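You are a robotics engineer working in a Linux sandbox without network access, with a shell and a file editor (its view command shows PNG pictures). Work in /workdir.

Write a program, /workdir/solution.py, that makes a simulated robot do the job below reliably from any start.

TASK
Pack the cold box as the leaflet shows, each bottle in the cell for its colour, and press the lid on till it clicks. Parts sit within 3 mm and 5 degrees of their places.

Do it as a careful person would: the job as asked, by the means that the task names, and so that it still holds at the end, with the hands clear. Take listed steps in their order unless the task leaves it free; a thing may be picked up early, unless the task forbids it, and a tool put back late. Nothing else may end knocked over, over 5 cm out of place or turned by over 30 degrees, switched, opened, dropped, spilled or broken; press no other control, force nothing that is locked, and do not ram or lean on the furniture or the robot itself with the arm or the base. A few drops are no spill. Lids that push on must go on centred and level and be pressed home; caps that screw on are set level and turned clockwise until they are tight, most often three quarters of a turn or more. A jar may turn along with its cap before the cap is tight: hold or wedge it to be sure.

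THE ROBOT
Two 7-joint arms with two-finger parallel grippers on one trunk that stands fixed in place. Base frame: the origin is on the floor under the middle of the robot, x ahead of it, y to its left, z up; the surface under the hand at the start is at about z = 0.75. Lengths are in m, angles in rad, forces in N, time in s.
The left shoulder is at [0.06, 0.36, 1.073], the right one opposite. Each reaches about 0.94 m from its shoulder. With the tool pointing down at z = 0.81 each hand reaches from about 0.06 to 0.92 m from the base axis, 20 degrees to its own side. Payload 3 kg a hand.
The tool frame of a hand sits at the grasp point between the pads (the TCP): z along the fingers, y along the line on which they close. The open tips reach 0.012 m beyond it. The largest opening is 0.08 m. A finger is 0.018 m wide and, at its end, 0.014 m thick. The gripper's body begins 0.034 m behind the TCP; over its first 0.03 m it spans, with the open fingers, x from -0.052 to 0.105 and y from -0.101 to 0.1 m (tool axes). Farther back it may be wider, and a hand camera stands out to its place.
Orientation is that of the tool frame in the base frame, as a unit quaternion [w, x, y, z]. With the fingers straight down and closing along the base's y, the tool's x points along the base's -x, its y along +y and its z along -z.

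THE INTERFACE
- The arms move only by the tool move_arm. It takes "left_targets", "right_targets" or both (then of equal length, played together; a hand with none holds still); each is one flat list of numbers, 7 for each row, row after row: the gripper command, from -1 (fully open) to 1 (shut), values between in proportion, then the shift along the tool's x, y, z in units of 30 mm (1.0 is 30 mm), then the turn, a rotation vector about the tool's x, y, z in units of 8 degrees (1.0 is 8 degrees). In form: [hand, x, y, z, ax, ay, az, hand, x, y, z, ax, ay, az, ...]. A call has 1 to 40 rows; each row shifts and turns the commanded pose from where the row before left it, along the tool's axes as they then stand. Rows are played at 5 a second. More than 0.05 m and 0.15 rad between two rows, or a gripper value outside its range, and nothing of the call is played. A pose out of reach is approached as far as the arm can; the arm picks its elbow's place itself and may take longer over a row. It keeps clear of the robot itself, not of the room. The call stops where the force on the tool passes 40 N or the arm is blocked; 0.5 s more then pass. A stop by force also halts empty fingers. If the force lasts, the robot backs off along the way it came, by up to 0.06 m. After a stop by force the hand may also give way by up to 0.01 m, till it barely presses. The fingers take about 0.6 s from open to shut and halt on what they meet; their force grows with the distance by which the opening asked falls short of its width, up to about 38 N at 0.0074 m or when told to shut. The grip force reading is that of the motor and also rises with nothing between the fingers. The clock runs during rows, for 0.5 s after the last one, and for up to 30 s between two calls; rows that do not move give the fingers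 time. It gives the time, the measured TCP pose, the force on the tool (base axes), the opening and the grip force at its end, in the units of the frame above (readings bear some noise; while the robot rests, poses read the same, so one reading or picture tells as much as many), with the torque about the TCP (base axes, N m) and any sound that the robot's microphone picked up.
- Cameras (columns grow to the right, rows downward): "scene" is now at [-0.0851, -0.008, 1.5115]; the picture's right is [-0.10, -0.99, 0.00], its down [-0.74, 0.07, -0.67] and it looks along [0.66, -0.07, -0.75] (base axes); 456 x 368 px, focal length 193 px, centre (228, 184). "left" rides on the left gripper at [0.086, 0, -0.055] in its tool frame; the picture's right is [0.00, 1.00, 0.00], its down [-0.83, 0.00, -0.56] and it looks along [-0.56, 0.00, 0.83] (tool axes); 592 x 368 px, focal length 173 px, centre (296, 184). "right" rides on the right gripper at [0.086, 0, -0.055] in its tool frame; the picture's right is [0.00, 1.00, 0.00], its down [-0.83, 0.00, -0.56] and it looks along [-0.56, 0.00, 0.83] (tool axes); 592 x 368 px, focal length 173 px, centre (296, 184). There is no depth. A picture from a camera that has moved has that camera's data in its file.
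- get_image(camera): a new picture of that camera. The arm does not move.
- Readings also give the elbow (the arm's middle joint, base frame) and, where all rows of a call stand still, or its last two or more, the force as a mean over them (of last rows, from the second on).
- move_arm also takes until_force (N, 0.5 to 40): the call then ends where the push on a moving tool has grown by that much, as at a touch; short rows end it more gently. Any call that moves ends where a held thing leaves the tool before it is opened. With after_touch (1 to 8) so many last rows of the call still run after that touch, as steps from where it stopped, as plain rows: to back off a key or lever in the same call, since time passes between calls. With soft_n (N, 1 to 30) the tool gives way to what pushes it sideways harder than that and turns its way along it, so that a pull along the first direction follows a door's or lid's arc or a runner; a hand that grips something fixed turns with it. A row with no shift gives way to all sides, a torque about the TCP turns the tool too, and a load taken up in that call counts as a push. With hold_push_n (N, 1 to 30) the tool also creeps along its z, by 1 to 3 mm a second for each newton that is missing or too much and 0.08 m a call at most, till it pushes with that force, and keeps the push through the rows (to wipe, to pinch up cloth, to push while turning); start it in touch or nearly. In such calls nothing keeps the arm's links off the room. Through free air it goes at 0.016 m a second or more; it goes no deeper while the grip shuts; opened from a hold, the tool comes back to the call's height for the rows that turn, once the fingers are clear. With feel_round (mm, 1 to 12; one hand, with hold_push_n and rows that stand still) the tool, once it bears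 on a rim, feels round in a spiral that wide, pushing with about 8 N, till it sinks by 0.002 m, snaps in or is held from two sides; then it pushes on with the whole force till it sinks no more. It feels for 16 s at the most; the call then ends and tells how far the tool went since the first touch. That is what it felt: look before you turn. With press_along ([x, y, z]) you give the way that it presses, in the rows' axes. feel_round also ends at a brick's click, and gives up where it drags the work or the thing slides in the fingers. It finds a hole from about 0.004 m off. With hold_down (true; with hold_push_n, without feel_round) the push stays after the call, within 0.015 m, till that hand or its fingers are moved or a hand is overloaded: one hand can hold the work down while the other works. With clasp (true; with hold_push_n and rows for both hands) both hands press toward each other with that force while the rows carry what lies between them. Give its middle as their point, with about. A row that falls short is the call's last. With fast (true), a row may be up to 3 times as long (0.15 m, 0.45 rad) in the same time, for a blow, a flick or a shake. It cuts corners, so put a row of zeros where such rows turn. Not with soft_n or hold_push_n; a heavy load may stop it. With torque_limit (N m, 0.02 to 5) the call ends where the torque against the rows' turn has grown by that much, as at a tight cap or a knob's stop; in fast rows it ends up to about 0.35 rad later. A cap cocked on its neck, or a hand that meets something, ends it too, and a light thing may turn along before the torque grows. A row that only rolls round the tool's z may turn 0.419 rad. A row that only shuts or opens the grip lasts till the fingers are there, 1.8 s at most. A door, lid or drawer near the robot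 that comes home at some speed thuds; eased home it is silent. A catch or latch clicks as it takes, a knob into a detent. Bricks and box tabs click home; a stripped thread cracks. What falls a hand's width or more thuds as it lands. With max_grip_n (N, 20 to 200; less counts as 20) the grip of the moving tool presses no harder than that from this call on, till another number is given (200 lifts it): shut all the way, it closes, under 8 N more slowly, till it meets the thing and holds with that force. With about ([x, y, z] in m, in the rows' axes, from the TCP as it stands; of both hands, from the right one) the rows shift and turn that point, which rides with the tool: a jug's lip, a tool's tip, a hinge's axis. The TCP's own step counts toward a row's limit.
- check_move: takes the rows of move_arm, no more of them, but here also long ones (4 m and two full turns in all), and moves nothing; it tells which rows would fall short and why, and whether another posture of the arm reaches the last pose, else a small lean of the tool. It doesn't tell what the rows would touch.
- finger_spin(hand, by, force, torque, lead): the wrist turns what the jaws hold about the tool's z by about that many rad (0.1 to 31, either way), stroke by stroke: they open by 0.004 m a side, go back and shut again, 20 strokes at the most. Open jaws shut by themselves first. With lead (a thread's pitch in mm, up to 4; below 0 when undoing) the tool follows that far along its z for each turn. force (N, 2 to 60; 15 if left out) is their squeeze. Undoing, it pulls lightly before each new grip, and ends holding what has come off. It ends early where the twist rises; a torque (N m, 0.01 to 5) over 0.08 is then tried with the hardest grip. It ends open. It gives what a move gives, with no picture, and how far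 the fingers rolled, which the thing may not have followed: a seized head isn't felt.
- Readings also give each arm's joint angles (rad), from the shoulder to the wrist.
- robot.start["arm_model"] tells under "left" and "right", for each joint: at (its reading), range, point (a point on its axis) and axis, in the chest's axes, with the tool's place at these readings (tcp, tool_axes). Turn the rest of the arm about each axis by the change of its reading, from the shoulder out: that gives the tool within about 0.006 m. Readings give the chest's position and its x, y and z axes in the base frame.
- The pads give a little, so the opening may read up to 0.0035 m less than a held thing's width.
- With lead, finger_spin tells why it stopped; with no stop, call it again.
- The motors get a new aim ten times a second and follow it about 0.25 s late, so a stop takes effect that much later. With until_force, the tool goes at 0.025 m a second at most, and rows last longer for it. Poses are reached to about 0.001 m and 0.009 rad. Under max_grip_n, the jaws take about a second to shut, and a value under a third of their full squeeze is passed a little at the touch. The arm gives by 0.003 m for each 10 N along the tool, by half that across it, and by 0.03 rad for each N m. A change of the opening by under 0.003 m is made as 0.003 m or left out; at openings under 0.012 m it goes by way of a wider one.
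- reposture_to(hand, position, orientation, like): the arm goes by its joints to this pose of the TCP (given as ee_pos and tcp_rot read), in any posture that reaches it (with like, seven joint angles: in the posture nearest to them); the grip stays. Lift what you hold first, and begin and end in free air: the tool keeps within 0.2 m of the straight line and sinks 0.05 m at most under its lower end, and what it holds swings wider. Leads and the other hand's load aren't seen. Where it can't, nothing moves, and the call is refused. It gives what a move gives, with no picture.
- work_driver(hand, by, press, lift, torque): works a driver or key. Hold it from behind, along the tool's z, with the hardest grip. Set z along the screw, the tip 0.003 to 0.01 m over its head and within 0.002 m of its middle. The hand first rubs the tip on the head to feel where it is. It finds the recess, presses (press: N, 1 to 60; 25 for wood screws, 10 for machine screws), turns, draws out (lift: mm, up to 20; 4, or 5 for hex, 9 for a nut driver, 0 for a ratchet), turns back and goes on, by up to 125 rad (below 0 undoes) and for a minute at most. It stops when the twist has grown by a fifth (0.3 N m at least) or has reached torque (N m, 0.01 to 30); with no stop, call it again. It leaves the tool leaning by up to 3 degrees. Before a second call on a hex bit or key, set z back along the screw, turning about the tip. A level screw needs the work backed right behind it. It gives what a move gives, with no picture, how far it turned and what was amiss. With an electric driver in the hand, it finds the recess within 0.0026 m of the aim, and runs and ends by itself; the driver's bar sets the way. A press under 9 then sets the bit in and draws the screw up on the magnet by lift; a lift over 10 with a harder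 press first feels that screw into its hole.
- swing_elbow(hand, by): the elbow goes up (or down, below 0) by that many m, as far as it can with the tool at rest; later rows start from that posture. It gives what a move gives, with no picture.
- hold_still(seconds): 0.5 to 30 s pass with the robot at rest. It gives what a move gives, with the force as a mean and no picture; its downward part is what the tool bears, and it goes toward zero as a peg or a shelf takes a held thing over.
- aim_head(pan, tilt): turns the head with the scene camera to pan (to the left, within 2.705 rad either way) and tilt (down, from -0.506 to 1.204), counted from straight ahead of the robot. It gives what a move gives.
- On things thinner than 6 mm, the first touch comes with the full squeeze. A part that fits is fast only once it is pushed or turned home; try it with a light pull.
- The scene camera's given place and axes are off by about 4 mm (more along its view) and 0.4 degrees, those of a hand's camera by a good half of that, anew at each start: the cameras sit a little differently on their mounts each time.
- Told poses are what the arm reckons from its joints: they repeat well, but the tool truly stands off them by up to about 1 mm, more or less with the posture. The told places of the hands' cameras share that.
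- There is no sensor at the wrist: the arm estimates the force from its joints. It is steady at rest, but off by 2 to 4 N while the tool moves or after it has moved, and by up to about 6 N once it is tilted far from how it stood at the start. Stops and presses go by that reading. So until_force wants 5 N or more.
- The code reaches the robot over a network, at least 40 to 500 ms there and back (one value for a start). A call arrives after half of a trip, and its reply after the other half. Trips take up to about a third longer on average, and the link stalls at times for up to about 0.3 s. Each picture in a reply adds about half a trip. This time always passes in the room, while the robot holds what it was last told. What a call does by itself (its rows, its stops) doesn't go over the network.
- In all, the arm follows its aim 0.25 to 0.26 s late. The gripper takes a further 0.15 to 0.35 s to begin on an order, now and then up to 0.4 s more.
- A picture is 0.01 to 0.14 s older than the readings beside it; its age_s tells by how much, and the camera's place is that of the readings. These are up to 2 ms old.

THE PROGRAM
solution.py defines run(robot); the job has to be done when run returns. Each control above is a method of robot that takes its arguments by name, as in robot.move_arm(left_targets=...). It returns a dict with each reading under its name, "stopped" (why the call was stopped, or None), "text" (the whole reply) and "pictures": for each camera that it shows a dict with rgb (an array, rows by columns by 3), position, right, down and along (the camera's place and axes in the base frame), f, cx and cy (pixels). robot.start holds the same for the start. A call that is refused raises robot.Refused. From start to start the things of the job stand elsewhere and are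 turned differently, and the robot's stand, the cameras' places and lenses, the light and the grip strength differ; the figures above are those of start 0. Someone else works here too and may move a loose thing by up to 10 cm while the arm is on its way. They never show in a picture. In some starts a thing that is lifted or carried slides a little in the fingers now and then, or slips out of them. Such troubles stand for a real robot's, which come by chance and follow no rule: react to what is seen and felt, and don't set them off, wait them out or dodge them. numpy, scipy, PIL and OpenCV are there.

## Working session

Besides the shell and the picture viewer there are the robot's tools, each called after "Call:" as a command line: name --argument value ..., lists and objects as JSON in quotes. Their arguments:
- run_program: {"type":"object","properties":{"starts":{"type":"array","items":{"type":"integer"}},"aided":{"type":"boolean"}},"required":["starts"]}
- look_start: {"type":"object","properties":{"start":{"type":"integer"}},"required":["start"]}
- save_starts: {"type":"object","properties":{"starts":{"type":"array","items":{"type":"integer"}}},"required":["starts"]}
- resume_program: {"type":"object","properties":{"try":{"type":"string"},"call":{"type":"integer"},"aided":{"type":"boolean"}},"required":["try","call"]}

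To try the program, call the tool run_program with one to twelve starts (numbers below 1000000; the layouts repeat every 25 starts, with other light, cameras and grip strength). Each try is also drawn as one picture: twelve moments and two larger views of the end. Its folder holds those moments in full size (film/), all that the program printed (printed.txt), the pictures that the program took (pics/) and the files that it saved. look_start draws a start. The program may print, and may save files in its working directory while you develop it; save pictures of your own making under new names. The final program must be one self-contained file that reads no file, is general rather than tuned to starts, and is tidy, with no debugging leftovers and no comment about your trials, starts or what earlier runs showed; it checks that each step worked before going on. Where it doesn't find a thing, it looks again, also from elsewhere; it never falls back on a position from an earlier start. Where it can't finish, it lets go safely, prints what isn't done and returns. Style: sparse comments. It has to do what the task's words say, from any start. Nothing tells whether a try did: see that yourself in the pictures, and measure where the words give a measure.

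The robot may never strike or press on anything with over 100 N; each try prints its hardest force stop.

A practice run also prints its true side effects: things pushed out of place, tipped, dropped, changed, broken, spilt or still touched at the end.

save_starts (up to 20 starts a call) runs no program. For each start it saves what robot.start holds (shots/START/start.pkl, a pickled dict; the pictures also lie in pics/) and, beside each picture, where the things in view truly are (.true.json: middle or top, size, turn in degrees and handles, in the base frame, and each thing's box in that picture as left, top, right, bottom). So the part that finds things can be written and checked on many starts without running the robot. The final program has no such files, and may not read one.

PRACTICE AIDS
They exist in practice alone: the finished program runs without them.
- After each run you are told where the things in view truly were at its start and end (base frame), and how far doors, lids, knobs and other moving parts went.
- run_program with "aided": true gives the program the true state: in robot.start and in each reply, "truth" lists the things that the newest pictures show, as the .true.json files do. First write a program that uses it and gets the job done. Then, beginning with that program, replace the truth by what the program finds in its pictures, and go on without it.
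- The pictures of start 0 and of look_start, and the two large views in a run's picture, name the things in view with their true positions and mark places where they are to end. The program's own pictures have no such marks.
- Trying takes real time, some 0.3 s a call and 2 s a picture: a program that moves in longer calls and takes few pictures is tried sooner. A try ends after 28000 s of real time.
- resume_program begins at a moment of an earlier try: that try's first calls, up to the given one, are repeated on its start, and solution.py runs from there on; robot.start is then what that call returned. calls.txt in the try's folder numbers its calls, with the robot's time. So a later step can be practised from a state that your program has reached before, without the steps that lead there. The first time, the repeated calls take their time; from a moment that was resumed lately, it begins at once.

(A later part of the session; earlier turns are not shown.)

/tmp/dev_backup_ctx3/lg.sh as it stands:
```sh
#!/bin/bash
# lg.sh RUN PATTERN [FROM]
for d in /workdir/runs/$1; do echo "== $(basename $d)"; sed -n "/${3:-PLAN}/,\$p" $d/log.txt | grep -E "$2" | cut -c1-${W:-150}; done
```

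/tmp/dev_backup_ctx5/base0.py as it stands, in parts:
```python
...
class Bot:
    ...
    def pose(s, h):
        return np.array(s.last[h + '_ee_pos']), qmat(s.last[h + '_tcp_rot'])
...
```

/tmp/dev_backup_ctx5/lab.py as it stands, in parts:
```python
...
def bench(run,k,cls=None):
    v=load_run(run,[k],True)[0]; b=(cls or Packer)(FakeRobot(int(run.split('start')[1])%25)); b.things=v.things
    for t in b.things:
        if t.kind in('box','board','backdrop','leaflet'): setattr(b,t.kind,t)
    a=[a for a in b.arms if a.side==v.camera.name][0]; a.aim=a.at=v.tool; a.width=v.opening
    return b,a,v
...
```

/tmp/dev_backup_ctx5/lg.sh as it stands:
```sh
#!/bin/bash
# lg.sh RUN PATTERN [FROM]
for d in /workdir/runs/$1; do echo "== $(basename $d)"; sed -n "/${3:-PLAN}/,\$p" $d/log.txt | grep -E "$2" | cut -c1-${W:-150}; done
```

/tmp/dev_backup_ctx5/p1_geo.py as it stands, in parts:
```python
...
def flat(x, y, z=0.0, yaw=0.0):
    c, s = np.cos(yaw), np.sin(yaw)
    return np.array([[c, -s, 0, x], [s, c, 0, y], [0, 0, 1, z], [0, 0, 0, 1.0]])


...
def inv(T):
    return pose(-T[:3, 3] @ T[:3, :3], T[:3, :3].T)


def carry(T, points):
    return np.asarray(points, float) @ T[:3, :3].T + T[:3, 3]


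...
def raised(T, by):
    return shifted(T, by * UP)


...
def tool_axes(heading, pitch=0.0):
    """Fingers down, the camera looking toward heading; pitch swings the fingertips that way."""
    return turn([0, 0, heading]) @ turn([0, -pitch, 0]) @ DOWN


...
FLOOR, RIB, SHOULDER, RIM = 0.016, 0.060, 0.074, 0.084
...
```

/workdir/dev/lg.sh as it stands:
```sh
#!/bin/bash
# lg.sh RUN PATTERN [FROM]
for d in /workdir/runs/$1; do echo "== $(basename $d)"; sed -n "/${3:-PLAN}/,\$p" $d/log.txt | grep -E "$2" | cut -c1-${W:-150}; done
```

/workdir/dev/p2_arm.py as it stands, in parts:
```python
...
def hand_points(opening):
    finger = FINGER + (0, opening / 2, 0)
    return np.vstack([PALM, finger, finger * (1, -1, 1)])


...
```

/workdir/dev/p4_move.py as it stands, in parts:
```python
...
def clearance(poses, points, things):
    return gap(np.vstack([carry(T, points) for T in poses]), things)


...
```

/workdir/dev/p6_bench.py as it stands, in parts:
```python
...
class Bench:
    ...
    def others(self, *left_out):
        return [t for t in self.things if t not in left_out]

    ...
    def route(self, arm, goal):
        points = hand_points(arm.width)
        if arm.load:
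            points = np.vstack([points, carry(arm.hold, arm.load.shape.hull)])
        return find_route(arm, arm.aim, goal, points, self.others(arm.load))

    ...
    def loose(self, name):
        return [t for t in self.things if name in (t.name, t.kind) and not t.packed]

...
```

```bash
cd /workdir/dev; cat p3_see.py p5_find.py
```

```text
# ---------------------------------------------------------------- pictures

class Camera:
    """What has been learnt of a camera: how it sits on its mount, and its colour cast."""

    def __init__(self, name):
        self.name = name
        self.mount = np.eye(4)
        self.gains = np.ones(3, np.float32)
        self.known = False


MOUNT_SPREAD = [0.002, 0.002, 0.0045, 0.004, 0.004, 0.004]
STOUTNESS = 0.0005


def ramp(value, low, high):
    return np.clip((value - low) / (high - low), 0, 1)


# Middle and half-width of the hue, and the least saturation.
HUES = {'pink': (338, 17, 0.36), 'green': (122, 26, 0.36), 'yellow': (45, 10, 0.70), 'blue': (208, 16, 0.50),
        'orange': (17, 10, 0.68), 'wood': (35, 13, 0.28)}
FLAVOURS = ('pink', 'green', 'yellow')


class View:
    def __init__(self, picture, camera, opening=None):
        axes = np.array([picture['right'], picture['down'], picture['along']], float).T
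        self.told = pose(picture['position'], Rotation.from_matrix(axes).as_matrix())
        self.camera, self.opening = camera, opening
        self.f, self.centre = picture['f'], np.array([picture['cx'], picture['cy']])
        self.rgb = cv2.GaussianBlur(np.asarray(picture['rgb'])[..., :3].astype(np.float32), (0, 0), 0.5)
        self.size = np.array(self.rgb.shape[1::-1])
        self.tool = None if opening is None else self.told @ inv(EYE)
        self.usable = np.ones(self.rgb.shape[:2], np.float32)
        if opening is not None:
            self.usable[int(self.centre[1] + 0.76 * self.f):] = 0
            for side in (1, -1):
                for part in (FINGER[:, 2] > -0.01, FINGER[:, 2] < 0):
                    points = np.vstack([FINGER[part], FINGER[part] - (0, 0, 0.008)]) + (0, opening / 2, 0)
                    pixels = self.pixels(carry(inv(EYE), points * (1, side, 1)))
                    cv2.fillConvexPoly(self.usable, cv2.convexHull(pixels.round().astype(np.int32)), 0)
            self.usable = cv2.erode(self.usable, np.ones((13, 13)))
        self.usable[:3] = self.usable[-3:] = self.usable[:, :3] = self.usable[:, -3:] = 0

    @property
    def eye(self):
        return self.told @ self.camera.mount

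    def pixels(self, local):
        ahead = local[..., 2:] > 0.02
        return np.where(ahead, self.centre + self.f * local[..., :2] / np.maximum(local[..., 2:], 0.02), -99.0)

    def project(self, points):
        return self.pixels(carry(inv(self.eye), points))

    @staticmethod
    def sample(image, pixels, method=cv2.INTER_LINEAR):
        spots = (pixels.reshape(-1, 2) - 0.5).astype(np.float32)
        count = len(spots)
        spots = np.vstack([spots, np.zeros((-count % 512 + 512, 2), np.float32)]).reshape(-1, 512, 2)
        values = cv2.remap(image, spots, None, method).reshape(-1, *image.shape[2:])
        return values[:count].reshape(pixels.shape[:-1] + image.shape[2:])

    def colours(self, pale=1.0):
        """For each colour a picture that runs from 0 to 1 where that colour shows."""
        hue, saturation, value = cv2.split(cv2.cvtColor(self.rgb * self.camera.gains / 255, cv2.COLOR_RGB2HSV))
        lit = ramp(value, 0.05, 0.12) * self.usable
        maps = {name: lit * ramp(saturation / pale, least - 0.08, least + 0.04)
                * ramp(np.abs((hue - middle + 180) % 360 - 180), width + 3, width - 3)
                for name, (middle, width, least) in HUES.items()}
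        maps['wood'] *= 1 - maps['yellow']
        maps['white'] = self.usable * ramp(saturation, 0.3, 0.2) * ramp(value, 0.25, 0.4)
        return maps

    def slopes(self, pixels, normals, reach, greys=1.0):
        """How fast the picture changes along each normal, in half pixels to just beyond reach; and the peaks."""
        steps = np.arange(-reach - 1.5, reach + 1.51, 0.5)
        across = pixels[:, None] + steps[:, None] * normals[:, None]
        along = normals[:, None, ::-1] * (1, -1)
        profile = sum(self.sample(self.rgb, across + k * along, cv2.INTER_CUBIC) for k in (-1.3, 0, 1.3)) / 3
        profile = (2 - greys) * (profile - (1 - greys) * profile.mean(2, keepdims=True))
        slope = np.linalg.norm(profile[:, 2:] - profile[:, :-2], axis=2)
        return slope, (slope[:, 1:-1] >= slope[:, :-2]) & (slope[:, 1:-1] > slope[:, 2:])

    def find_edges(self, pixels, normals, reach, greys=1.0):
        """The offset along each normal to the likeliest edge within reach, and that edge's strength."""
        slope, peak = self.slopes(pixels, normals, reach, greys)
        steps = np.arange(-reach - 0.5, reach + 0.51, 0.5)
        merit = peak * np.sqrt(slope[:, 1:-1]) * np.exp(-0.5 * (steps / (0.7 * reach)) ** 2)
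        row, best = np.arange(len(pixels)), merit.argmax(1)
        a, b, c = slope[row, best], slope[row, best + 1], slope[row, best + 2]
        return steps[best] + 0.25 * (a - c) / np.minimum(a - 2 * b + c, -1e-6), b * (merit.max(1) > 0)


def visible_edges(view, eye, shape, at, others):
    """Points on the shape's edges that the view shows, with their pixels and normals."""
    local = inv(eye) @ at
    seen_from = inv(local)[:3, 3]
    lines = shape.edges(seen_from)
    span = np.linalg.norm(lines[:, 1] - lines[:, 0], axis=1)
    spacing = max(0.002, 3 * np.linalg.norm(seen_from - shape.middle) / view.f)
    counts = np.maximum(np.where(span > 0.008, shape.fewest, 1), span / spacing).astype(int)
    lines = np.repeat(lines, counts, axis=0)
    share = np.concatenate([(np.arange(n) + 0.5) / n for n in counts] + [np.zeros(0)])[:, None]
    points = lines[:, 0] + share * (lines[:, 1] - lines[:, 0])
    pixels = view.pixels(carry(local, points))
    along = view.pixels(carry(local, points + 1e-4 * unit(lines[:, 1] - lines[:, 0]))) - pixels
    keep = (view.sample(view.usable, pixels) > 0.99) & (np.linalg.norm(along, axis=1) > 1e-3)
    keep[keep] = ~hidden(seen_from, points[keep], shape.solids, -shape.shrink)
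    for other in others:
        if keep.any():
            grown = -0.001 if other.kind in ('board', 'leaflet') else 0.0012
            keep[keep] = ~hidden(eye[:3, 3], carry(at, points[keep]), other.solids(), grown)
    return points[keep], pixels[keep], unit(along[keep])[:, ::-1] * (1, -1)


def worth(strength):
    return 0.6 * ramp(strength, 2.5, 7) + 0.4 * ramp(strength, 7, 25)


def best_shift(edges, effects):
    """A search over the unknowns, counted in their spreads, for the values that put most points on edges.

    Each row of edges marks the edges along one point's normal; effects tell how the unknowns move it.
    """
    random = np.random.default_rng(0)
    _, sizes, ways = np.linalg.svd(effects / np.sqrt(len(effects)), full_matrices=False)
    ways, sizes = ways[sizes > 0.15], sizes[sizes > 0.15]
    moves = (2 * ways @ effects.T).astype(np.float32)
    rows, last = np.arange(len(edges)) * edges.shape[1], edges.shape[1] - 1
    trials = random.normal(size=(3000, len(ways))) * random.uniform(0.3, 1.3, (3000, 1))
    for blur, kept in ((1.5, 40), (1.2, 24), (1.0, 12), (0.8, 6), (0.7, 3), (0.6, 1)):
        table = np.zeros_like(edges)
        for k in range(-int(5 * blur), int(5 * blur) + 1):
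            np.maximum(table, np.roll(edges, k, 1) * np.exp(-0.5 * (k / 2 / blur) ** 2), out=table)
        table[:, [0, -1]] = 0
        spots = np.clip(trials.astype(np.float32) @ moves + last / 2 + 0.5, 0, last).astype(int)
        scores = table.ravel()[rows + spots].sum(1) - 0.7 * (trials ** 2).sum(1)
        best = trials[np.argsort(-scores)[:kept]]
        steps = random.normal(size=(1200 // kept, *best.shape)) * np.minimum(0.5, 0.5 * blur / sizes)
        trials = np.vstack([best, *(best + steps)])
    return best[0] @ ways


class Fit:
    """Fits a shape's pose to the edges in some views, from a guess and its spread (in the shape's axes).

    Given the pose as each view alone shows it (apart), it also fits the mount of the views' camera.
    """

    def __init__(self, shape, guess, spread, views, others=(), jitter=0.0003, apart=None, pivot=None):
        self.shape, self.guess, self.views, self.apart = shape, guess, views, apart
        self.pivot = shape.middle if pivot is None else pivot
        self.others = solid(others)
        sigma = [*spread, *(MOUNT_SPREAD if apart else [0] * 6)]
        for view in views:
            known = view.camera.known or apart
            sigma += [jitter] * 3 + [2 * jitter] * 3 if known else MOUNT_SPREAD
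        sigma = np.array(sigma + [0 if shape is SHAPES['box'] else STOUTNESS]) + 1e-7
        self.x = np.zeros(len(sigma))
        if apart:
            self.x[12:-1] = np.concatenate([untwist(inv(v.told) @ guess @ inv(T) @ v.eye) for v, T in zip(views, apart)])
        else:
            self.search(sigma)
        for reach in (2.5, 2, 1.5, 1.5):
            H, g, hits = np.diag(sigma ** -2), -self.x / sigma ** 2, dict.fromkeys(views, np.zeros((2, 0)))
            for view, pixels, normals, J in self.samples():
                offset, strength = view.find_edges(pixels, normals, reach, self.shape.greys)
                weight = ramp(strength, 2, 14) / (1 + (offset / (0.3 * reach)) ** 2) / 0.6 ** 2
                H += J.T @ (J * weight[:, None])
                g += J.T @ (weight * offset)
                hits[view] = np.array([ramp(strength, 2.5, 6), worth(strength)]) * ramp(np.abs(offset), 1.0, 0.6)
            self.x += np.linalg.solve(H, g)
        self.at, self.moved, self.mount = self.placed(), self.x[:6], twist(self.x[6:12])
        self.doubt = np.sqrt(np.diag(np.linalg.inv(H)))[:6]
        self.matches = [found.sum() / (len(found) + 5) for found, _ in hits.values()]
        hits = np.hstack([np.zeros((2, 0)), *hits.values()])
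        self.count = hits.shape[1]
        self.match = hits[0].sum() / (self.count + 5)
        self.merit = hits[1].sum() - 0.3 * self.count - 0.5 * np.sum((self.moved / sigma[:6]) ** 2)

    def placed(self):
        centre = pose(self.pivot)
        return self.guess @ centre @ twist(self.x[:6]) @ inv(centre)

    def samples(self):
        """For each view: edge pixels, their normals, and how the unknowns move them along these."""
        at = self.placed()
        for k, view in enumerate(self.views):
            own = slice(12 + 6 * k, 18 + 6 * k)
            eye = (view.told if self.apart else view.eye) @ twist(self.x[6:12] + self.x[own])
            points, pixels, normals = visible_edges(view, eye, self.shape, at, self.others)
            if len(points) > 3:
                local = inv(eye) @ at
                seen = carry(local, points)
                a = np.c_[normals, -(normals * seen[:, :2]).sum(1) / seen[:, 2]] * view.f / seen[:, 2:]
                J = np.zeros((len(points), len(self.x)))
                J[:, :3] = a @ (inv(eye) @ self.guess)[:3, :3]
                J[:, 3:6] = np.cross(points - self.pivot, a @ local[:3, :3])
                J[:, 6:12] = J[:, own] = -np.c_[a, np.cross(seen, a)]
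                J[:, -1] = (a @ local[:3, :3] * self.shape.outward(points)).sum(1)
                yield view, pixels + self.x[-1] * J[:, -1:] * normals, normals, J

    def search(self, sigma):
        samples = list(self.samples())
        if samples:
            effects = np.vstack([J for *_, J in samples]) * sigma
            reach = int(np.clip(3 * np.percentile(np.linalg.norm(effects, axis=1), 80), 4, 30))
            slopes = [view.slopes(pixels, normals, reach, self.shape.greys) for view, pixels, normals, _ in samples]
            edges = np.vstack([peak * worth(slope[:, 1:-1]) for slope, peak in slopes])
            thin = len(edges) // 300 + 1
            self.x += sigma * best_shift(edges[::thin], effects[::thin])


def best_fit(shape, guesses, spread, views, others=(), **options):
    return max((Fit(shape, guess, spread, views, others, **options) for guess in guesses), key=lambda f: f.merit)


class Plane:
    """A level grid of cells, for finding things by their look from above."""

    def __init__(self, frame, x0, x1, y0, y1, cell):
        self.frame, self.cell = frame, cell
        self.x, self.y = np.meshgrid(np.arange(x0, x1, cell), np.arange(y0, y1, cell))

    def points(self, z):
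        return carry(self.frame, np.stack([self.x, self.y, np.full_like(self.x, z)], -1))

    def match(self, layer, spots, yaw):
        """For each cell, the layer's mean over the spots when they are turned by yaw and put there."""
        cells = np.round(np.asarray(spots)[:, :2] @ turn([0, 0, yaw])[:2, :2].T / self.cell).astype(int)
        half = np.abs(cells).max(0)
        kernel = np.zeros(2 * half[::-1] + 1, np.float32)
        np.add.at(kernel, (cells[:, 1] + half[1], cells[:, 0] + half[0]), 1 / len(cells))
        return cv2.filter2D(layer.astype(np.float32), -1, kernel, borderType=cv2.BORDER_CONSTANT)

    def peaks(self, scores, yaws, z, count, apart):
        """The best poses in a stack of scores, one layer for each yaw."""
        scores, found = np.array(scores), []
        for _ in range(count):
            k, i, j = np.unravel_index(scores.argmax(), scores.shape)
            found.append((scores[k, i, j], self.frame @ flat(self.x[i, j], self.y[i, j], z, yaws[k])))
            near = np.hypot(self.x - self.x[i, j], self.y - self.y[i, j]) < apart
            for m in np.flatnonzero(np.abs(wrap(np.array(yaws) - yaws[k])) < 0.15):
                scores[m][near] = -9
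        return found


def patch(x0, x1, y0, y1, step=0.01):
    return np.array(list(itertools.product(np.arange(x0, x1 + 1e-6, step), np.arange(y0, y1 + 1e-6, step))))


def find_board(views, table):
    """Likely places of the box, from the colours of the packing board and of what stands on it."""
    plane = Plane(np.eye(4), -0.2, 1.5, -1.2, 1.4, 0.008)
    maps = [view.colours() for view in views]

    def layer(colour, z):
        pixels = [view.project(plane.points(table + BOARD_THICK + z)) for view in views]
        shows = sum(View.sample(m[colour], p) for m, p in zip(maps, pixels))
        return shows / (sum(View.sample(v.usable, p) for v, p in zip(views, pixels)) + 0.5)

    x0, x1, y0, y1 = BOARD_SPAN
    packs = [(x, y + d) for name, x, y, _ in HOLDERS if name == 'ice pack' for d in np.linspace(-0.04, 0.04, 9)]
    beyond = np.vstack([patch(x0, x1, y0 - 0.035, y0 - 0.015), patch(x1 + 0.015, x1 + 0.06, y0, y1)])
    wood, blue, white = layer('wood', 0), layer('blue', 0.075) + layer('blue', 0.045), layer('white', 0.075)
    terms = [(wood, patch(x0 + 0.1, x1 - 0.01, y0 + 0.01, -0.08), 1.0), (wood, beyond, -1.0), (blue, packs, 0.5),
             (blue, np.array(packs) + (0, 0.11), -0.25), (layer('orange', 0.075), [HOLDERS[-1][1:3]], 0.2),
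             (white - layer('wood', 0.075), patch(-0.125, 0.125, -0.06, 0.06), 0.7)]
    yaws = np.radians(np.arange(-180, 1, 2.5))
    scores = [sum(w * plane.match(image, spots, yaw) for image, spots, w in terms) for yaw in yaws]
    return plane.peaks(scores, yaws, table + BOARD_THICK, 3, 0.03)


# ---------------------------------------------------------------- finding things

def in_sight(view, points, things):
    """The pixels of points, and which of them are in the picture with none of the things in the way."""
    pixels = view.project(points)
    seen = View.sample(view.usable, pixels) > 0.99
    for thing in solid(things):
        if seen.any():
            seen[seen] = ~hidden(view.eye[:3, 3], points[seen], thing.solids(), -0.001)
    return pixels, seen


def shows_colour(view, thing, at, others):
    """How much of what the view has of a bottle, were it there, is in its colour. Other things pass."""
    if thing.kind != 'bottle':
        return 1.0
    pixels, seen = in_sight(view, carry(at, BOTTLE_CORE[BOTTLE_CORE[:, 2] > 0.06]), others)
    return View.sample(view.colours(pale=0.85)[thing.colour], pixels)[seen].mean() if seen.any() else 1.0


def calibrate(box, views, things):
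    """Learns a hand camera's mount from its views of the box, and returns the fit of the box."""
    camera = views[0].camera
    camera.mount, camera.known = np.eye(4), False
    spread = (0.008, 0.008, 0.003, 0.002, 0.002, 0.015)
    guess = max((Fit(box.shape, box.at, spread, [v], things) for v in views), key=lambda f: f.match).at
    apart = []
    for view in views:
        fit = best_fit(box.shape, [guess, box.at], spread, [view], things)
        apart.append(fit.at @ inv(view.eye @ twist(fit.x[12:18]) @ inv(view.eye) @ fit.at) @ fit.at)
    guess = flat(*guess[:2, 3], TABLE + BOARD_THICK, yaw_of(guess))
    for height in (0.02, 0.0006):
        fit = Fit(box.shape, guess, (0.01, 0.01, height, 0.001, 0.001, 0.03), views, things, apart=apart)
        dev('calib', height, fit.match, fit.x[2] * 1e3, fit.x[6:12] * 1e3)  #DEV
        camera.mount, apart = fit.mount, [fit.at] * len(views)
        if abs(fit.moved[2]) > 0.006:
            break
    camera.known = True
    learn_white(camera, box, views)
    return fit


def learn_white(camera, box, views):
    """Takes the camera's colour cast from the white box."""
    rim = np.vstack([np.linspace(a, b, 20) for a, b in outline(0.122, 0.0545, RIM)])
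    shades = []
    for view in views:
        pixels, seen = in_sight(view, carry(box.at, rim), [])
        shades += [s for s in View.sample(view.rgb, pixels)[seen] if s.min() > 25 and s.max() < 245]
    if len(shades) > 10:
        white = np.median(shades / np.mean(shades, axis=1, keepdims=True), axis=0)
        camera.gains = np.clip(1 / white, 0.75, 1.3).astype(np.float32)


def edge_picture(view, slack):
    """For each of eight directions, where the picture has an edge that runs so, give or take some pixels."""
    smooth = cv2.GaussianBlur(view.rgb, (0, 0), 0.7)
    gx, gy = (cv2.Sobel(smooth, -1, *order, scale=1 / 8) for order in ((1, 0), (0, 1)))
    xx, yy, xy = (gx * gx).sum(2), (gy * gy).sum(2), (gx * gy).sum(2)
    strength = ramp(np.hypot(xx - yy, 2 * xy) ** 0.25, 1.0, 2.4) * view.usable
    runs = np.arctan2(2 * xy, xx - yy) / 2 + np.pi / 2
    layers = [strength * ramp(np.abs(wrap(2 * (runs - k * np.pi / 8))) / 2, 0.4, 0.25) for k in range(8)]
    layers = np.stack([cv2.GaussianBlur(cv2.dilate(layer.astype(np.float32), np.ones((slack, slack))), (0, 0), 1.2)
                       for layer in layers], 2)
    return layers - 0.7 * layers.mean(2, keepdims=True)


def search_edges(lines, face, colour, plane, z, yaws, views, count, allowed):
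    """The places on the plane where the views best show these lines, and this colour at the face's points."""
    lines = np.array(lines, float)
    pieces = np.maximum(1, np.linalg.norm(lines[:, 1] - lines[:, 0], axis=1) // 0.04).astype(int)
    points = np.vstack([np.linspace(a, b, 2 * n + 1)[1::2] for (a, b), n in zip(lines, pieces)])
    ways = np.repeat(unit(lines[:, 1] - lines[:, 0]), pieces, axis=0)
    cells = plane.points(z)[allowed]
    total, shown, coloured, looked = np.zeros((4, len(yaws), len(cells)))
    for view in views:
        picture, tint, eye = edge_picture(view, 5), view.colours()[colour], inv(view.eye)
        origins = carry(eye, cells).astype(np.float32)[:, None]
        for k, yaw in enumerate(yaws):
            axes = (eye @ plane.frame @ flat(0, 0, 0, yaw))[:3, :3].T
            local = origins + (np.vstack([points, face]) @ axes).astype(np.float32)
            col, row = np.moveaxis(np.clip(view.pixels(local), 0, view.size - 1).astype(int), -1, 0)
            n, along = len(points), (ways @ axes).astype(np.float32)
            run = along[:, :2] * local[:, :n, 2:] - local[:, :n, :2] * along[:, 2:]
            layer = np.round(np.arctan2(run[..., 1], run[..., 0]) * 8 / np.pi).astype(int) % 8
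            total[k] += picture[row[:, :n], col[:, :n], layer].mean(1)
            shown[k] += view.usable[row[:, :n], col[:, :n]].mean(1)
            coloured[k] += tint[row[:, n:], col[:, n:]].mean(1)
            looked[k] += view.usable[row[:, n:], col[:, n:]].mean(1)
    scores = np.full((len(yaws), *allowed.shape), -9.0)
    scores[:, allowed] = total / (shown + 0.5) + 0.6 * coloured / (looked + 0.5)
    return [T for _, T in plane.peaks(scores, yaws, z, count, 0.025)]


def find_leaflet(board, views, things):
    plane, shape = Plane(board.at, -0.6, 0.7, 0.1, 0.45, 0.012), SHAPES['leaflet']
    face = carry(SLANT, np.insert(patch(-0.19, 0.19, -0.14, 0.14, 0.093), 2, 0, axis=1))
    guesses = search_edges(shape.lines, face, 'white', plane, -BOARD_THICK, np.radians(np.arange(-24, 25, 4)), views, 4,
                           np.ones(plane.x.shape, bool))
    return best_fit(shape, guesses, (0.012, 0.012, 0.002, 0.015, 0.003, 0.04), views, things)


# Where the leaflet's two bottle steps draw the left, middle and right bottle: across and up the sheet.
DRAWN_ROWS = ((1, ((-0.065, -0.016), (-0.0515, -0.019), (-0.038, -0.022))),
              (-1, ((0.0345, -0.023), (0.048, -0.026), (0.061, -0.029))))


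def read_leaflet(leaflet, view):
    """The bottles as (column, row, colour) in the leaflet's order; None where that isn't clear."""
    maps, cells = view.colours(pale=0.8), []
    spot, shifts = patch(-0.003, 0.003, -0.005, 0.005, 0.001), patch(-0.005, 0.005, -0.005, 0.005, 0.001)
    for row, drawn in DRAWN_ROWS:
        points = shifts[:, None, None] + np.array(drawn)[:, None] + spot
        pixels = view.project(carry(leaflet.at @ SLANT, np.insert(points, 2, 0, axis=3)))
        shares = np.stack([View.sample(maps[c], pixels).mean(2) for c in FLAVOURS], 2)
        ranked = np.sort(shares, axis=2)
        lead = ranked[..., -1] - ranked[..., -2]
        best = lead.sum(1).argmax()
        dev('read', shifts[best] * 1e3, lead[best] * 10)  #DEV
        if lead[best].min() < 0.3:
            return None
        cells += [(column, row, FLAVOURS[k]) for column, k in zip((-1, 0, 1), shares[best].argmax(1))]
    return cells


def find_lid(board, views, things):
    plane = Plane(board.at, -0.55, 0.55, -0.25, 0.2, 0.008)
    allowed = (np.abs(plane.x) > 0.19) | (np.abs(plane.y) > 0.12)
    for view in views:
        allowed &= View.sample(view.usable, view.project(plane.points(LID_BODY))) > 0
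    if not allowed.any():
        return None
    lines = outline(0.1342, 0.0666, LID_BODY) + outline(0.1342, 0.0666, 0) + outline(0.0444, 0.0126, LID_TOP)
    face = np.insert(patch(-0.11, 0.11, -0.045, 0.045, 0.044), 2, LID_BODY, axis=1)
    guesses = search_edges(lines, face, 'white', plane, 0, np.radians(np.arange(0, 180, 5)), views, 5, allowed)
    return best_fit(SHAPES['lid'], guesses, (0.01, 0.01, 0.004, 0.03, 0.03, 0.08), views, things)


def support(board, point):
    """The height of the board or the table at a point, in the box frame."""
    x, y, _ = np.moveaxis(carry(inv(board.at), point), -1, 0)
    x0, x1, y0, y1 = BOARD_SPAN
    return np.where((x > x0) & (x < x1) & (y > y0) & (y < y1), 0, -BOARD_THICK)


def levelled(T):
    """The same pose of a round thing, spun so that its y axis is level."""
    axis = T[:3, 2]
    return pose(T[:3, 3], turn([0, 0, np.arctan2(axis[1], axis[0])]) @ turn([0, tilt_of(T), 0]))


BOTTLE_CORE = np.array([(0, 0, z) for z in (0.008, 0.025, 0.045, 0.062, 0.075, 0.086)]
                       + [(r * np.cos(a), r * np.sin(a), z) for r, z in ((0.015, 0.01), (0.015, 0.055), (0.009, 0.085))
                          for a in np.arange(4) * np.pi / 2])


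def colour_volumes(plane, heights, views, things):
    """For each bottle colour, how well all views agree that a cell is filled with it."""
    points = np.stack([plane.points(z) for z in heights]).reshape(-1, 3)
    maps = [view.colours() for view in views]
    pixels = [view.project(points) for view in views]
    votes = {c: np.array([View.sample(m[c], p) for m, p in zip(maps, pixels)]) for c in (*FLAVOURS, 'white')}
    coloured = sum(votes[c] for c in FLAVOURS)
    likely = coloured.sum(0) > 0.9
    seen = np.zeros(coloured.shape, bool)
    seen[:, likely] = [in_sight(view, points[likely], things)[1] for view in views]
    volumes = {}
    for colour in FLAVOURS:
        weight = seen * np.clip(1 - 0.7 * (coloured - votes[colour]) - 0.4 * votes['white'], 0, 1)
        volumes[colour] = ((weight * votes[colour]).sum(0) / (weight.sum(0) + 0.4)).reshape(len(heights), *plane.x.shape)
    return volumes


def find_bottles(board, views, things, wanted):
    """Bottles of the wanted colours that stand, lean or lie among the other things, the clearest first."""
    plane = Plane(board.at, -0.6, 0.7, -0.27, 0.25, 0.006)
    heights = np.arange(-0.006, 0.1, plane.cell)
    volumes = colour_volumes(plane, heights, views, things)
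    stances = [np.eye(3)] + [turn([0, 0, yaw]) @ turn([0, tilt, 0]) for tilt in np.radians((25, 38, 50, 63, 76, 90))
                             for yaw in np.arange(24) * np.pi / 12]
    shape, corner = SHAPES['bottle'], np.array([plane.x[0, 0], plane.y[0, 0], heights[0]])
    cells = np.stack(np.meshgrid(heights, plane.y[:, 0], plane.x[0], indexing='ij')[::-1], -1)
    wanted, found = list(wanted), []

    def candidates(colour):
        volume, props = volumes[colour], solid(things + found)
        rows, cols = np.nonzero(volume[2:10].max(0) > 0.4)
        spots = np.c_[plane.x[rows, cols], plane.y[rows, cols], np.zeros(len(rows))]
        options = []
        for axes in stances if len(spots) else []:
            feet = spots - axes @ shape.middle
            feet[:, 2] = support(board, carry(board.at, feet * 0.5 + spots * 0.5)) + 0.0211 * np.hypot(*axes[:2, 2])
            index = np.round((feet[:, None] + BOTTLE_CORE @ axes.T - corner) / plane.cell).astype(int)[..., ::-1]
            scores = volume[tuple(np.moveaxis(np.clip(index, 0, np.array(volume.shape) - 1), -1, 0))].mean(1)
            if 0.1 < axes[2, 2] < 1:
                cap_room = gaps(carry(board.at, feet + 0.08 * axes[:, 2]), props)
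                scores *= 1 - 0.4 * ramp(np.abs(cap_room - 0.018), 0.007, 0.014)
            options.append((scores.max(), board.at @ pose(feet[scores.argmax()], axes)))
        return sorted(options, key=lambda o: -o[0])

    while wanted:
        colour, options = max(((c, candidates(c)) for c in set(wanted)), key=lambda o: o[1][0][0] if o[1] else 0)
        if not options or options[0][0] < 0.38:
            break
        middle, guesses = carry(options[0][1], shape.middle), []
        for score, T in options:
            if (score > 0.7 * options[0][0] and np.linalg.norm(carry(T, shape.middle) - middle) < 0.045
                    and all(T[:3, 2] @ other[:3, 2] < 0.96 for other in guesses)):
                guesses.append(T)
        fit = None
        for guess in guesses[:8]:
            other = fit_bottle(guess, board, views, things + found, 0.005)
            fit = other if fit is None or other.merit > fit.merit else fit
            if fit.match > 0.8:
                break
        bottle = Thing('bottle', fit.at, colour)
        dev('bottle', colour, options[0][0], fit.match, carry(inv(board.at), bottle.middle()) * 1e3, np.degrees(tilt_of(fit.at)))  #DEV
        local = carry(inv(inv(board.at) @ fit.at), cells) - shape.middle
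        for volume in volumes.values():
            volume[(np.hypot(local[..., 0], local[..., 1]) < 0.026) & (np.abs(local[..., 2]) < 0.052)] = 0
        if fit.match > 0.4:
            found.append(bottle)
            wanted.remove(colour)
    return found


def fit_bottle(guess, board, views, things, spread):
    """Fits a loose bottle, which stands on the board or the table unless it clearly lies or leans on something."""
    shape = SHAPES['bottle']
    if tilt_of(guess) > 0.15:
        fit = Fit(shape, guess, (spread, spread, spread, 25 * spread, 25 * spread, 0), views, things)
        if tilt_of(fit.at) > 0.2:
            room = gaps(carry(fit.at, shape.hull), solid(things))
            unsteady = max(abs(room[shape.hull[:, 2] < 0.03].min()), abs(room[shape.hull[:, 2] > 0.045].min()))
            dev('   steady', unsteady * 1e3, fit.match, fit.merit, np.degrees(tilt_of(fit.at)))  #DEV
            fit.merit -= 0.2 * fit.count * ramp(unsteady, 0.004, 0.014)
            fit.at = levelled(fit.at)
            return fit
        guess = fit.at
    x, y, _ = carry(inv(board.at), carry(guess, shape.middle))
    standing = board.at @ flat(x, y, support(board, guess[:3, 3]))
    return Fit(shape, standing, (spread, spread, 0.001, 0.01, 0.01, 0), views, things)
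```

```bash
cd /workdir/dev; W=200 ./lg.sh '021_start26' '.' 'PLAN lid' | head -40; W=200 ./lg.sh '021_start35' '.' 'PLAN lid' | head -30;  W=200 ./lg.sh '021_start29' '.' 'PLAN lid' | head -30
```

```text
== 021_start26
437.5 #241 v65 PLAN lid left [0.0 0.0 68.0] lean 0 skew 180 drop 0 cost 0.279 from [-332.1 -76.3 0.2] tilt 0.292 to [-0.1 -0.3 74.5]
446.1 #247 v68 refit lid [92.3 90.0] 552 [0.3 0.2 0.4 0.6 5.8 0.8] 319 320 1
452.9 #250 v68 shut 14.5 29.7 [-0.1 -0.7 68.0]
461.5 #257 v69 gauge 0.666 185 [-0.0 0.5 1.0 8.0 -1.5 -1.0] 34.6 far 33.6 [-1.5 0.4 1.7 4.1 1.0 1.5] 14.7
466.9 #263 v70 gauge 0.258 189 [-0.3 0.4 -0.3 0.2 -4.1 -2.3] -26.2 far 28.3 [2.5 0.6 6.8 2.4 -10.1 2.5] 14.7
466.9 #263 v70    true [168.7 38.9 26.0] tilt 1 span 7 boxerr [-166.0 -38.6 0.3 3.2 -0.6 40.1]
468.8 #265 v70 down [4.2 0.1 31.6] [-0.4 -0.4 -2.4] True
473.1 #270 v71 gauge 0.585 170 [0.2 -0.1 -0.0 -0.0 0.5 0.4] 25.2 far 27.9 [1.1 -0.0 -0.3 0.3 1.8 1.6] 14.7
473.1 #270 v71 slope -2.55 [4.3 0.1 32.0]
473.1 #270 v71    true [165.8 37.8 26.0] tilt 5 span 25 boxerr [-166.0 -38.6 0.3 3.2 -0.6 40.1]
478.3 #276 v72 gauge 0.589 171 [0.0 0.2 0.4 -0.4 3.9 2.4] 24.9 far 27.6 [-1.0 -0.1 0.7 1.9 0.8 -0.6] 14.7
478.3 #276 v72    true [158.8 36.6 21.0] tilt 6 span 29 boxerr [-166.0 -38.6 0.3 3.2 -0.6 40.1]
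480.5 #278 v72 down [-1.4 -0.4 26.3] [-0.5 0.5 0.8] True
484.8 #283 v73 gauge 0.593 171 [0.4 -0.1 -0.2 2.1 6.5 -0.2] 25.5 far 22.9 [2.9 0.7 -0.8 1.6 5.7 -1.1] 14.7
484.8 #283 v73 slope -4.25 [-1.7 -0.1 25.6]
484.8 #283 v73    true [158.8 36.6 20.0] tilt 7 span 36 boxerr [-166.0 -38.6 0.3 3.2 -0.6 40.1]
490.0 #289 v74 gauge 0.6 173 [-0.7 -0.3 -1.1 -1.8 11.2 2.8] 24 far 26.1 [-1.1 -0.2 -1.6 3.0 8.2 -0.1] 14.7
490.0 #289 v74    true [157.8 37.5 22.0] tilt 7 span 34 boxerr [-166.0 -38.6 0.3 3.2 -0.6 40.1]
492.1 #291 v74 down [-1.7 -0.3 26.2] [0.3 1.1 0.9] True
496.3 #296 v75 gauge 0.608 172 [-0.1 0.1 -0.4 -1.2 4.9 -8.2] 25.4 far 24.9 [3.5 -0.2 -0.4 -0.7 14.3 1.0] 14.7
496.3 #296 v75 slope 5.79 [-0.9 0.1 27.0]
496.3 #296 v75    true [158.8 37.6 21.0] tilt 7 span 33 boxerr [-166.0 -38.6 0.3 3.2 -0.6 40.1]
501.5 #302 v76 gauge 0.591 174 [-0.4 -0.6 -1.0 -2.6 12.9 -5.5] 22.9 far 26.9 [2.5 0.7 -2.6 2.3 18.4 -0.3] 14.7
501.5 #302 v76    true [159.8 36.6 23.0] tilt 7 span 33 boxerr [-166.0 -38.6 0.3 3.2 -0.6 40.1]
503.5 #304 v76 down [-0.3 -0.4 26.9] [-1.8 2.1 -0.1] True
507.7 #309 v77 gauge 0.563 173 [0.1 -0.5 -0.4 -0.6 17.8 -3.7] 20.6 far 22.9 [1.7 -0.2 -0.8 -1.6 21.5 -0.2] 14.7
507.7 #309 v77 slope -7.09 [-0.2 -0.1 27.4]
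507.7 #309 v77    true [160.8 37.6 22.0] tilt 7 span 33 boxerr [-166.0 -38.6 0.3 3.2 -0.6 40.1]
512.9 #315 v78 gauge 0.6 173 [0.3 -0.6 -1.2 -2.2 28.0 -0.6] 23.9 far 29.5 [1.9 -0.6 -1.7 -1.5 30.3 1.4] 14.7
512.9 #315 v78    true [158.8 37.6 23.0] tilt 6 span 31 boxerr [-166.0 -38.6 0.3 3.2 -0.6 40.1]
515.0 #317 v78 down [-1.4 0.3 27.4] [-0.8 2.1 -0.2] True
519.2 #322 v79 gauge 0.62 172 [0.5 -0.6 -0.7 -1.9 28.2 -2.5] 21.9 far 26.6 [1.7 -0.5 -1.2 -2.9 28.2 -2.6] 14.7
519.2 #322 v79 slope -0.512 [-1.2 0.3 27.8]
519.2 #322 v79    true [158.8 38.6 22.0] tilt 6 span 29 boxerr [-166.0 -38.6 0.3 3.2 -0.6 40.1]
524.4 #328 v80 gauge 0.599 184 [-0.4 -1.2 -1.7 -3.8 33.3 -6.9] 18.3 far 25.4 [-2.3 -0.4 -2.9 -1.4 37.8 -2.9] 14.7
524.4 #328 v80    true [158.8 38.6 24.0] tilt 6 span 29 boxerr [-166.0 -38.6 0.3 3.2 -0.6 40.1]
526.4 #330 v80 down [-1.2 -0.4 25.5] [-0.8 1.3 -0.3] True
530.7 #335 v81 gauge 0.604 183 [-0.2 -0.8 -2.1 -7.0 40.1 -7.7] 14.9 far 26.1 [-3.7 0.9 -5.1 3.6 55.3 7.1] 14.7
530.7 #335 v81 slope -5.27 [-1.1 -0.1 25.5]
== 021_start35
533.9 #255 v68 PLAN lid left [0.0 0.0 68.0] lean 0 skew 0 drop 0 cost 0.312 from [-308.5 -4.7 0.5] tilt 0.566 to [0.5 1.1 73.9]
549.1 #262 v71 refit lid [94.7 91.4] 557 [0.8 -0.7 0.5 -3.0 6.4 2.5] 340 340 1
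555.0 #265 v71 shut 18.6 21.8 [0.1 -0.2 67.6]
559.5 #267 v71 TROUBLE the left hand did not get through (out of reach)
560.6 #269 v72    true [-156.5 3.3 3.3] tilt 1 span 6 boxerr [-140.3 4.6 -0.0 3.8 -0.7 73.8]
568.8 #271 v72 set -3.8 [-0.5 0.6 -0.1]
578.2 #277 v74 lid 0.949 [-319.7 -7.2 -2.6] 14.4
578.2 #277 v74 PLAN lid left [0.0 0.0 68.0] lean -10 skew 0 drop 0 cost 0.618 from [-319.7 -7.2 -2.6] tilt 2.45 to [-0.6 1.5 74.0]
589.6 #283 v77 refit lid [89.9 91.6] 533 [0.8 -0.9 0.5 -5.8 2.0 2.0] 306 306 1
595.7 #286 v77 shut 18.2 21.7 [0.4 -0.5 67.7]
605.8 #288 v77 STOP stopped in row 34 (left hand): the force on the tool passed its limit at 40 N (the readings are from after the stop); the commanded pose is now the measured one
605.8 #288 v77 KEY stops so far 1, the hardest at 40 N
605.8 #288 v77 TROUBLE the left hand did not get through (stopped in row 34 (left hand): the force on the tool passed its limit at 40 N (the readings are from after the stop); the commanded pose is no
607.0 #290 v78    true [136.6 10.6 -2.5] tilt 12 span 45 boxerr [-140.3 3.6 -0.0 3.8 -0.7 73.8]
614.3 #291 v78 TROUBLE the left hand did not get through (out of reach)
615.5 #293 v79    true [-4.1 -0.2 -6.6] tilt 4 span 18 boxerr [0.0 0.0 0.0 0.0 0.0 0.0]
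621.9 #295 v79 set 6.39 [-0.6 1.1 1.5]
631.9 #301 v81 lid 0.958 [-323.6 -9.1 -3.1] 14.9
631.9 #301 v81 PLAN lid left [0.0 0.0 68.0] lean -10 skew 180 drop 0 cost 0.631 from [-323.6 -9.1 -3.1] tilt 2.47 to [-0.6 1.5 74.0]
643.4 #307 v84 refit lid [92.3 89.6] 527 [0.3 -0.1 0.9 -6.4 4.4 0.5] 300 300 1
649.1 #310 v84 shut 18.7 22.2 [0.7 0.2 68.1]
659.3 #317 v85 gauge 0.313 182 [0.1 -0.2 -0.0 1.9 7.0 -0.9] -19.4 far -1.78 [1.1 0.1 6.4 -3.0 80.2 -0.3] 15.4
665.4 #323 v86 gauge 0.328 181 [0.3 -0.6 -1.3 -0.9 13.6 -2.8] -18.7 far -25.3 [5.2 -0.2 9.3 -3.7 85.2 -8.3] 15.4
665.4 #323 v86    true [138.6 -3.3 25.0] tilt 5 span 26 boxerr [-140.3 4.6 -0.0 3.8 -0.7 73.8]
667.9 #325 v86 down [0.3 -0.4 24.7] [0.2 0.5 0.7] True
672.7 #330 v87 gauge 0.319 185 [-0.3 0.2 -0.8 2.8 1.2 -0.6] -19.8 far -21.4 [3.2 1.2 7.2 3.5 99.1 -3.9] 15.4
672.7 #330 v87 slope -0.652 [0.8 -0.2 25.4]
672.7 #330 v87    true [137.6 -3.4 25.0] tilt 6 span 28 boxerr [-140.3 4.6 -0.0 3.8 -0.7 73.8]
679.5 #336 v88 gauge 0.313 183 [-0.2 0.3 -1.2 -1.3 -4.5 -0.7] -21.9 far -13.6 [5.0 0.4 6.8 1.1 95.7 -3.8] 15.4
== 021_start29
592.1 #278 v74 PLAN lid left [0.0 0.0 68.0] lean 0 skew 0 drop 0 cost 0.279 from [-316.3 -48.2 -0.1] tilt 0.0876 to [0.5 -0.6 74.0]
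603.0 #284 v77 refit lid [93.5 95.9] 545 [-0.1 -0.2 0.8 1.2 3.6 1.7] 343 344 1
609.1 #287 v77 shut 14.1 45.1 [-0.2 -0.0 68.1]
614.7 #289 v77 STOP stopped in row 16 (left hand): the force on the tool passed its limit at 42 N (the readings are from after the stop); the commanded pose is now the measured one
614.7 #289 v77 KEY stops so far 1, the hardest at 42 N
614.7 #289 v77 TROUBLE the left hand did not get through (stopped in row 16 (left hand): the force on the tool passed its limit at 42 N (the readings are from after the stop); the commanded pose is no
641.5 #305 v83 lid 0.709 [250.3 149.5 -5.7] -180
655.0 #307 v84 refit lid [43.8] 252 [2.7 -0.6 -0.1 2.5 -9.8 4.2] 22.5 28 1
655.0 #307 v84 TROUBLE the lid is not where it was
678.7 #319 v90 lid 0.695 [244.2 147.8 -2.2] -0.162
692.0 #321 v91 refit lid [45.5] 256 [3.1 1.1 -0.3 -2.1 7.6 5.7] 23.4 32 1
692.0 #321 v91 TROUBLE the lid is not where it was
714.2 #333 v97 lid 0.616 [244.4 154.7 -4.2] -0.324
726.7 #335 v98 refit lid [40.2] 260 [2.6 -1.2 -1.1 1.4 16.4 5.2] 15.1 25.8 1
726.7 #335 v98 TROUBLE the lid is not where it was
750.1 #347 v104 lid 0.69 [247.7 149.6 -4.3] -179
763.2 #349 v105 refit lid [44.6] 253 [1.4 -1.2 -0.9 5.1 -0.4 -10.8] 23.3 24.5 1
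763.2 #349 v105 TROUBLE the lid is not where it was
785.9 #361 v111 lid 0.649 [244.5 149.2 -4.1] 180
799.8 #363 v112 refit lid [45.6] 253 [-3.6 -1.3 -1.0 5.1 -3.3 3.0] 23.4 37.2 1
799.8 #363 v112 TROUBLE the lid is not where it was
823.2 #375 v118 lid 0.721 [250.0 151.2 -7.7] -0.389
836.3 #377 v119 refit lid [48.2] 252 [-1.4 -0.3 -0.7 -0.5 -3.7 2.4] 31.7 34 1
836.3 #377 v119 TROUBLE the lid is not where it was
836.3 #377 v119 FAILED the lid is not where it was
```

```bash
cd /workdir/runs/021_start26; ls | head -20; cat printed.txt | head -30; sed -n '1,3p' calls.txt | cut -c1-300
```

```text
calls.txt
film
film.png
log.txt
off.txt
pics
printed.txt
solution.py
v000.pkl
v001.pkl
v002.pkl
v003.pkl
v004.pkl
v005.pkl
v006.pkl
v007.pkl
v008.pkl
v009.pkl
v010.pkl
v011.pkl
Trying again: the lid does not go in.
Trying again: the lid does not go in.
Trying again: the lid does not go in.
Trying again: something is in the way of the lid.
Trying again: something is in the way of the lid.
Trying again: something is in the way of the lid.
Stopped: something is in the way of the lid. Not done: lid.
1 5.8 s move_arm
2 7.6 s move_arm
3 7.6 s get_image
```

```bash
cd /workdir/dev; cat > t14.py <<'E'
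from lab import *
b,a,v=bench('021_start26',68)
lid=b.loose('lid')[0]
print([(t.name,t.packed,(carry(inv(b.board.at),t.at[:3,3])*1e3).round()) for t in b.things])
a.width=0; a.load=lid; g=lid.at@pose((0,0,.068),tool_axes(np.pi)); 
a.hold=inv(g)@lid.at; a.aim=raised(g,.05)
goal=b.box.at@flat(0,0,SHOULDER+.032)@inv(a.hold)
pts=np.vstack([hand_points(0),carry(a.hold,lid.shape.hull)])
print('start',clearance([a.aim],pts,b.others(lid)),'goal',clearance([goal],pts,b.others(lid)))
for s in b.route(a,goal): print((carry(inv(b.board.at),(s@a.hold)[:3,3])*1e3).round())
E
python t14.py
```

```text
[('box', False, array([ 0., -0.,  0.])), ('board', False, array([-0.,  0.,  0.])), ('backdrop', False, array([-0.,  0.,  0.])), ('long divider', True, array([-0., -0., 17.])), ('short divider', True, array([-24.,   0.,  16.])), ('short divider', True, array([24., -1., 16.])), ('ice pack', True, array([107.,  -0.,  16.])), ('ice pack', True, array([-107.,   -1.,   16.])), ('logger', True, array([ 86., -27.,  16.])), ('leaflet', False, array([349., 229.,  -4.])), ('pink bottle', True, array([ 51., -26.,  16.])), ('green bottle', True, array([51., 26., 16.])), ('yellow bottle', True, array([-0., 26., 16.])), ('pink bottle', True, array([-51.,  25.,  16.])), ('green bottle', True, array([  0., -26.,  16.])), ('yellow bottle', True, array([-50., -26.,  16.])), ('lid', False, array([-332.,  -76.,    0.]))]
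start 0.04940060124598433 goal -0.0022124245297421297
[-332.  -76.  107.]
[  0.  -1. 106.]
```

```bash
cd /workdir/dev; W=220 ./lg.sh '021_start39' '.' 'STAGE lid' | head -30; W=200 ./lg.sh '021_start34' '.' 'PLAN lid' | head -40
```

```text
== 021_start39
508.2 #252 v68 STAGE lid left [-28.0 0.0 68.0] lean 30 skew 0 drop 0 cost 4.32 from [-296.8 -50.7 0.8] tilt 0.28 to [350.0 15.0 0.0]
528.5 #257 v70 refit lid [90.3 91.9] 683 [0.5 0.1 0.2 1.8 -1.6 -0.4] 402 392 1
534.3 #260 v70 shut 14.8 37.1 [-27.4 -0.2 67.1]
548.7 #267 v71 gauge 0.398 171 [0.0 0.9 1.1 9.2 -8.1 0.3] 0.508 far 38.9 [0.2 0.0 9.2 1.6 70.9 1.1] 14.3
554.1 #269 v71 set 14.8 [-2.3 -1.2 0.5]
555.2 #270 v71 TROUBLE something is in the way of the lid
556.3 #272 v72    true [1.4 1.5 -8.9] tilt 3 span 14 boxerr [-0.4 0.9 0.5 2.5 2.0 2.9]
568.8 #274 v72 set 13 [-1.5 0.4 -1.3]
569.8 #275 v72 TROUBLE something is in the way of the lid
571.0 #277 v73    true [0.4 0.1 -7.5] tilt 2 span 11 boxerr [-0.4 0.9 0.5 2.5 2.0 2.9]
575.4 #279 v73 set 12.9 [-0.9 0.0 1.2]
576.6 #280 v73 TROUBLE something is in the way of the lid
577.8 #282 v74    true [0.3 -0.1 -8.4] tilt 2 span 11 boxerr [-0.4 0.9 0.5 2.5 2.0 2.9]
582.4 #284 v74 set 12.7 [-0.2 0.0 1.2]
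583.5 #285 v74 TROUBLE something is in the way of the lid
584.6 #287 v75    true [1.0 -0.2 -7.8] tilt 2 span 11 boxerr [-0.4 0.9 0.5 2.5 2.0 2.9]
589.7 #289 v75 set 11.5 [-0.9 0.1 -0.9]
590.8 #290 v75 TROUBLE something is in the way of the lid
591.9 #292 v76    true [-0.2 -0.0 -8.2] tilt 1 span 6 boxerr [-0.4 0.9 0.5 2.5 2.0 2.9]
596.5 #294 v76 set 10.7 [-1.2 0.2 1.4]
597.7 #295 v76 TROUBLE something is in the way of the lid
598.9 #297 v77    true [-0.5 0.3 -8.2] tilt 1 span 5 boxerr [-0.4 0.9 0.5 2.5 2.0 2.9]
603.6 #299 v77 set 9.82 [-1.2 0.3 1.2]
604.7 #300 v77 TROUBLE something is in the way of the lid
604.7 #300 v77 FAILED something is in the way of the lid
605.9 #302 v78    true [0.3 -0.0 -8.4] tilt 1 span 3 boxerr [-0.4 0.9 0.5 2.5 2.0 2.9]
610.8 #304 v78 set 9.55 [-1.8 0.6 1.1]
== 021_start34
556.7 #263 v70 PLAN lid left [0.0 0.0 68.0] lean 20 skew 0 drop 0 cost 0.891 from [-311.2 -92.8 0.1] tilt 0.444 to [-1.1 -0.2 74.3]
567.1 #269 v73 refit lid [93.5 90.2] 615 [0.8 0.3 0.2 3.2 -1.8 -0.3] 353 353 1
573.6 #272 v73 shut 14.6 39.4 [-0.9 0.3 68.7]
578.8 #274 v73 STOP stopped in row 12 (left hand): the held thing left the tool; the commanded pose is now the measured one
578.8 #274 v73 TROUBLE the left hand did not get through (stopped in row 12 (left hand): the held thing left the tool; the commanded pose is now the measured one)
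600.6 #286 v77 lid 0.927 [-64.9 -151.6 9.0] -0.148
600.6 #286 v77 PLAN lid left [0.0 0.0 68.0] lean 0 skew 180 drop 0 cost 0.275 from [-64.9 -151.6 9.0] tilt 3.83 to [-0.8 0.3 73.9]
612.7 #292 v80 refit lid [94.1 83.6] 551 [-0.8 -0.5 -0.2 0.8 6.1 0.7] 312 313 1
619.2 #295 v80 shut 16.9 39.3 [1.2 1.3 67.4]
623.4 #298 v81 gauge 0.854 180 [-0.6 0.5 -2.5 -1.3 -0.7 3.2] 84.7 far 87.4 [-0.6 0.5 -2.5 -1.3 -0.6 3.2] 25.2
624.9 #300 v82 gauge 0.936 180 [-0.6 0.5 -2.5 -1.6 -0.7 3.0] 104 far 107 [-0.6 0.5 -2.5 -1.6 -0.7 3.0] 25.2
624.9 #300 v82    true [0.7 -0.7 23.0] tilt 0 span 2 boxerr [-0.1 0.2 -0.0 5.3 0.6 0.8]
644.7 #306 v82 down [-0.0 0.2 1.8] [0.2 1.7 0.1] True
644.7 #307 v83 gauge 0.935 180 [-0.9 0.5 -2.4 -1.1 -1.3 3.0] 102 far 105 [-0.9 0.5 -2.4 -1.0 -1.3 3.0] 25.2
644.7 #307 v83 slope -1.51 [-0.3 0.3 1.9]
644.7 #307 v83    true [0.7 0.7 1.0] tilt 0 span 0 boxerr [-0.1 0.2 -0.0 5.3 0.6 0.8]
650.6 #308 v83 KEY heard snap
650.6 #308 v83 SOUND heard snap
650.6 #308 v83 press [-0.3 3.1 1.3] snap
658.2 #313 v85 check lid 0.859 465 [0.7 -0.4 0.9 -3.8 -0.9 -1.3] [0.3 0.2 0.2 1.4 1.1 0.8] 1
658.2 #313 v85    true [0.0 0.0 0.0] tilt 0 span 0 boxerr [0.6 0.9 -0.0 5.3 0.6 0.8]
658.2 #313 v85 DONE
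```

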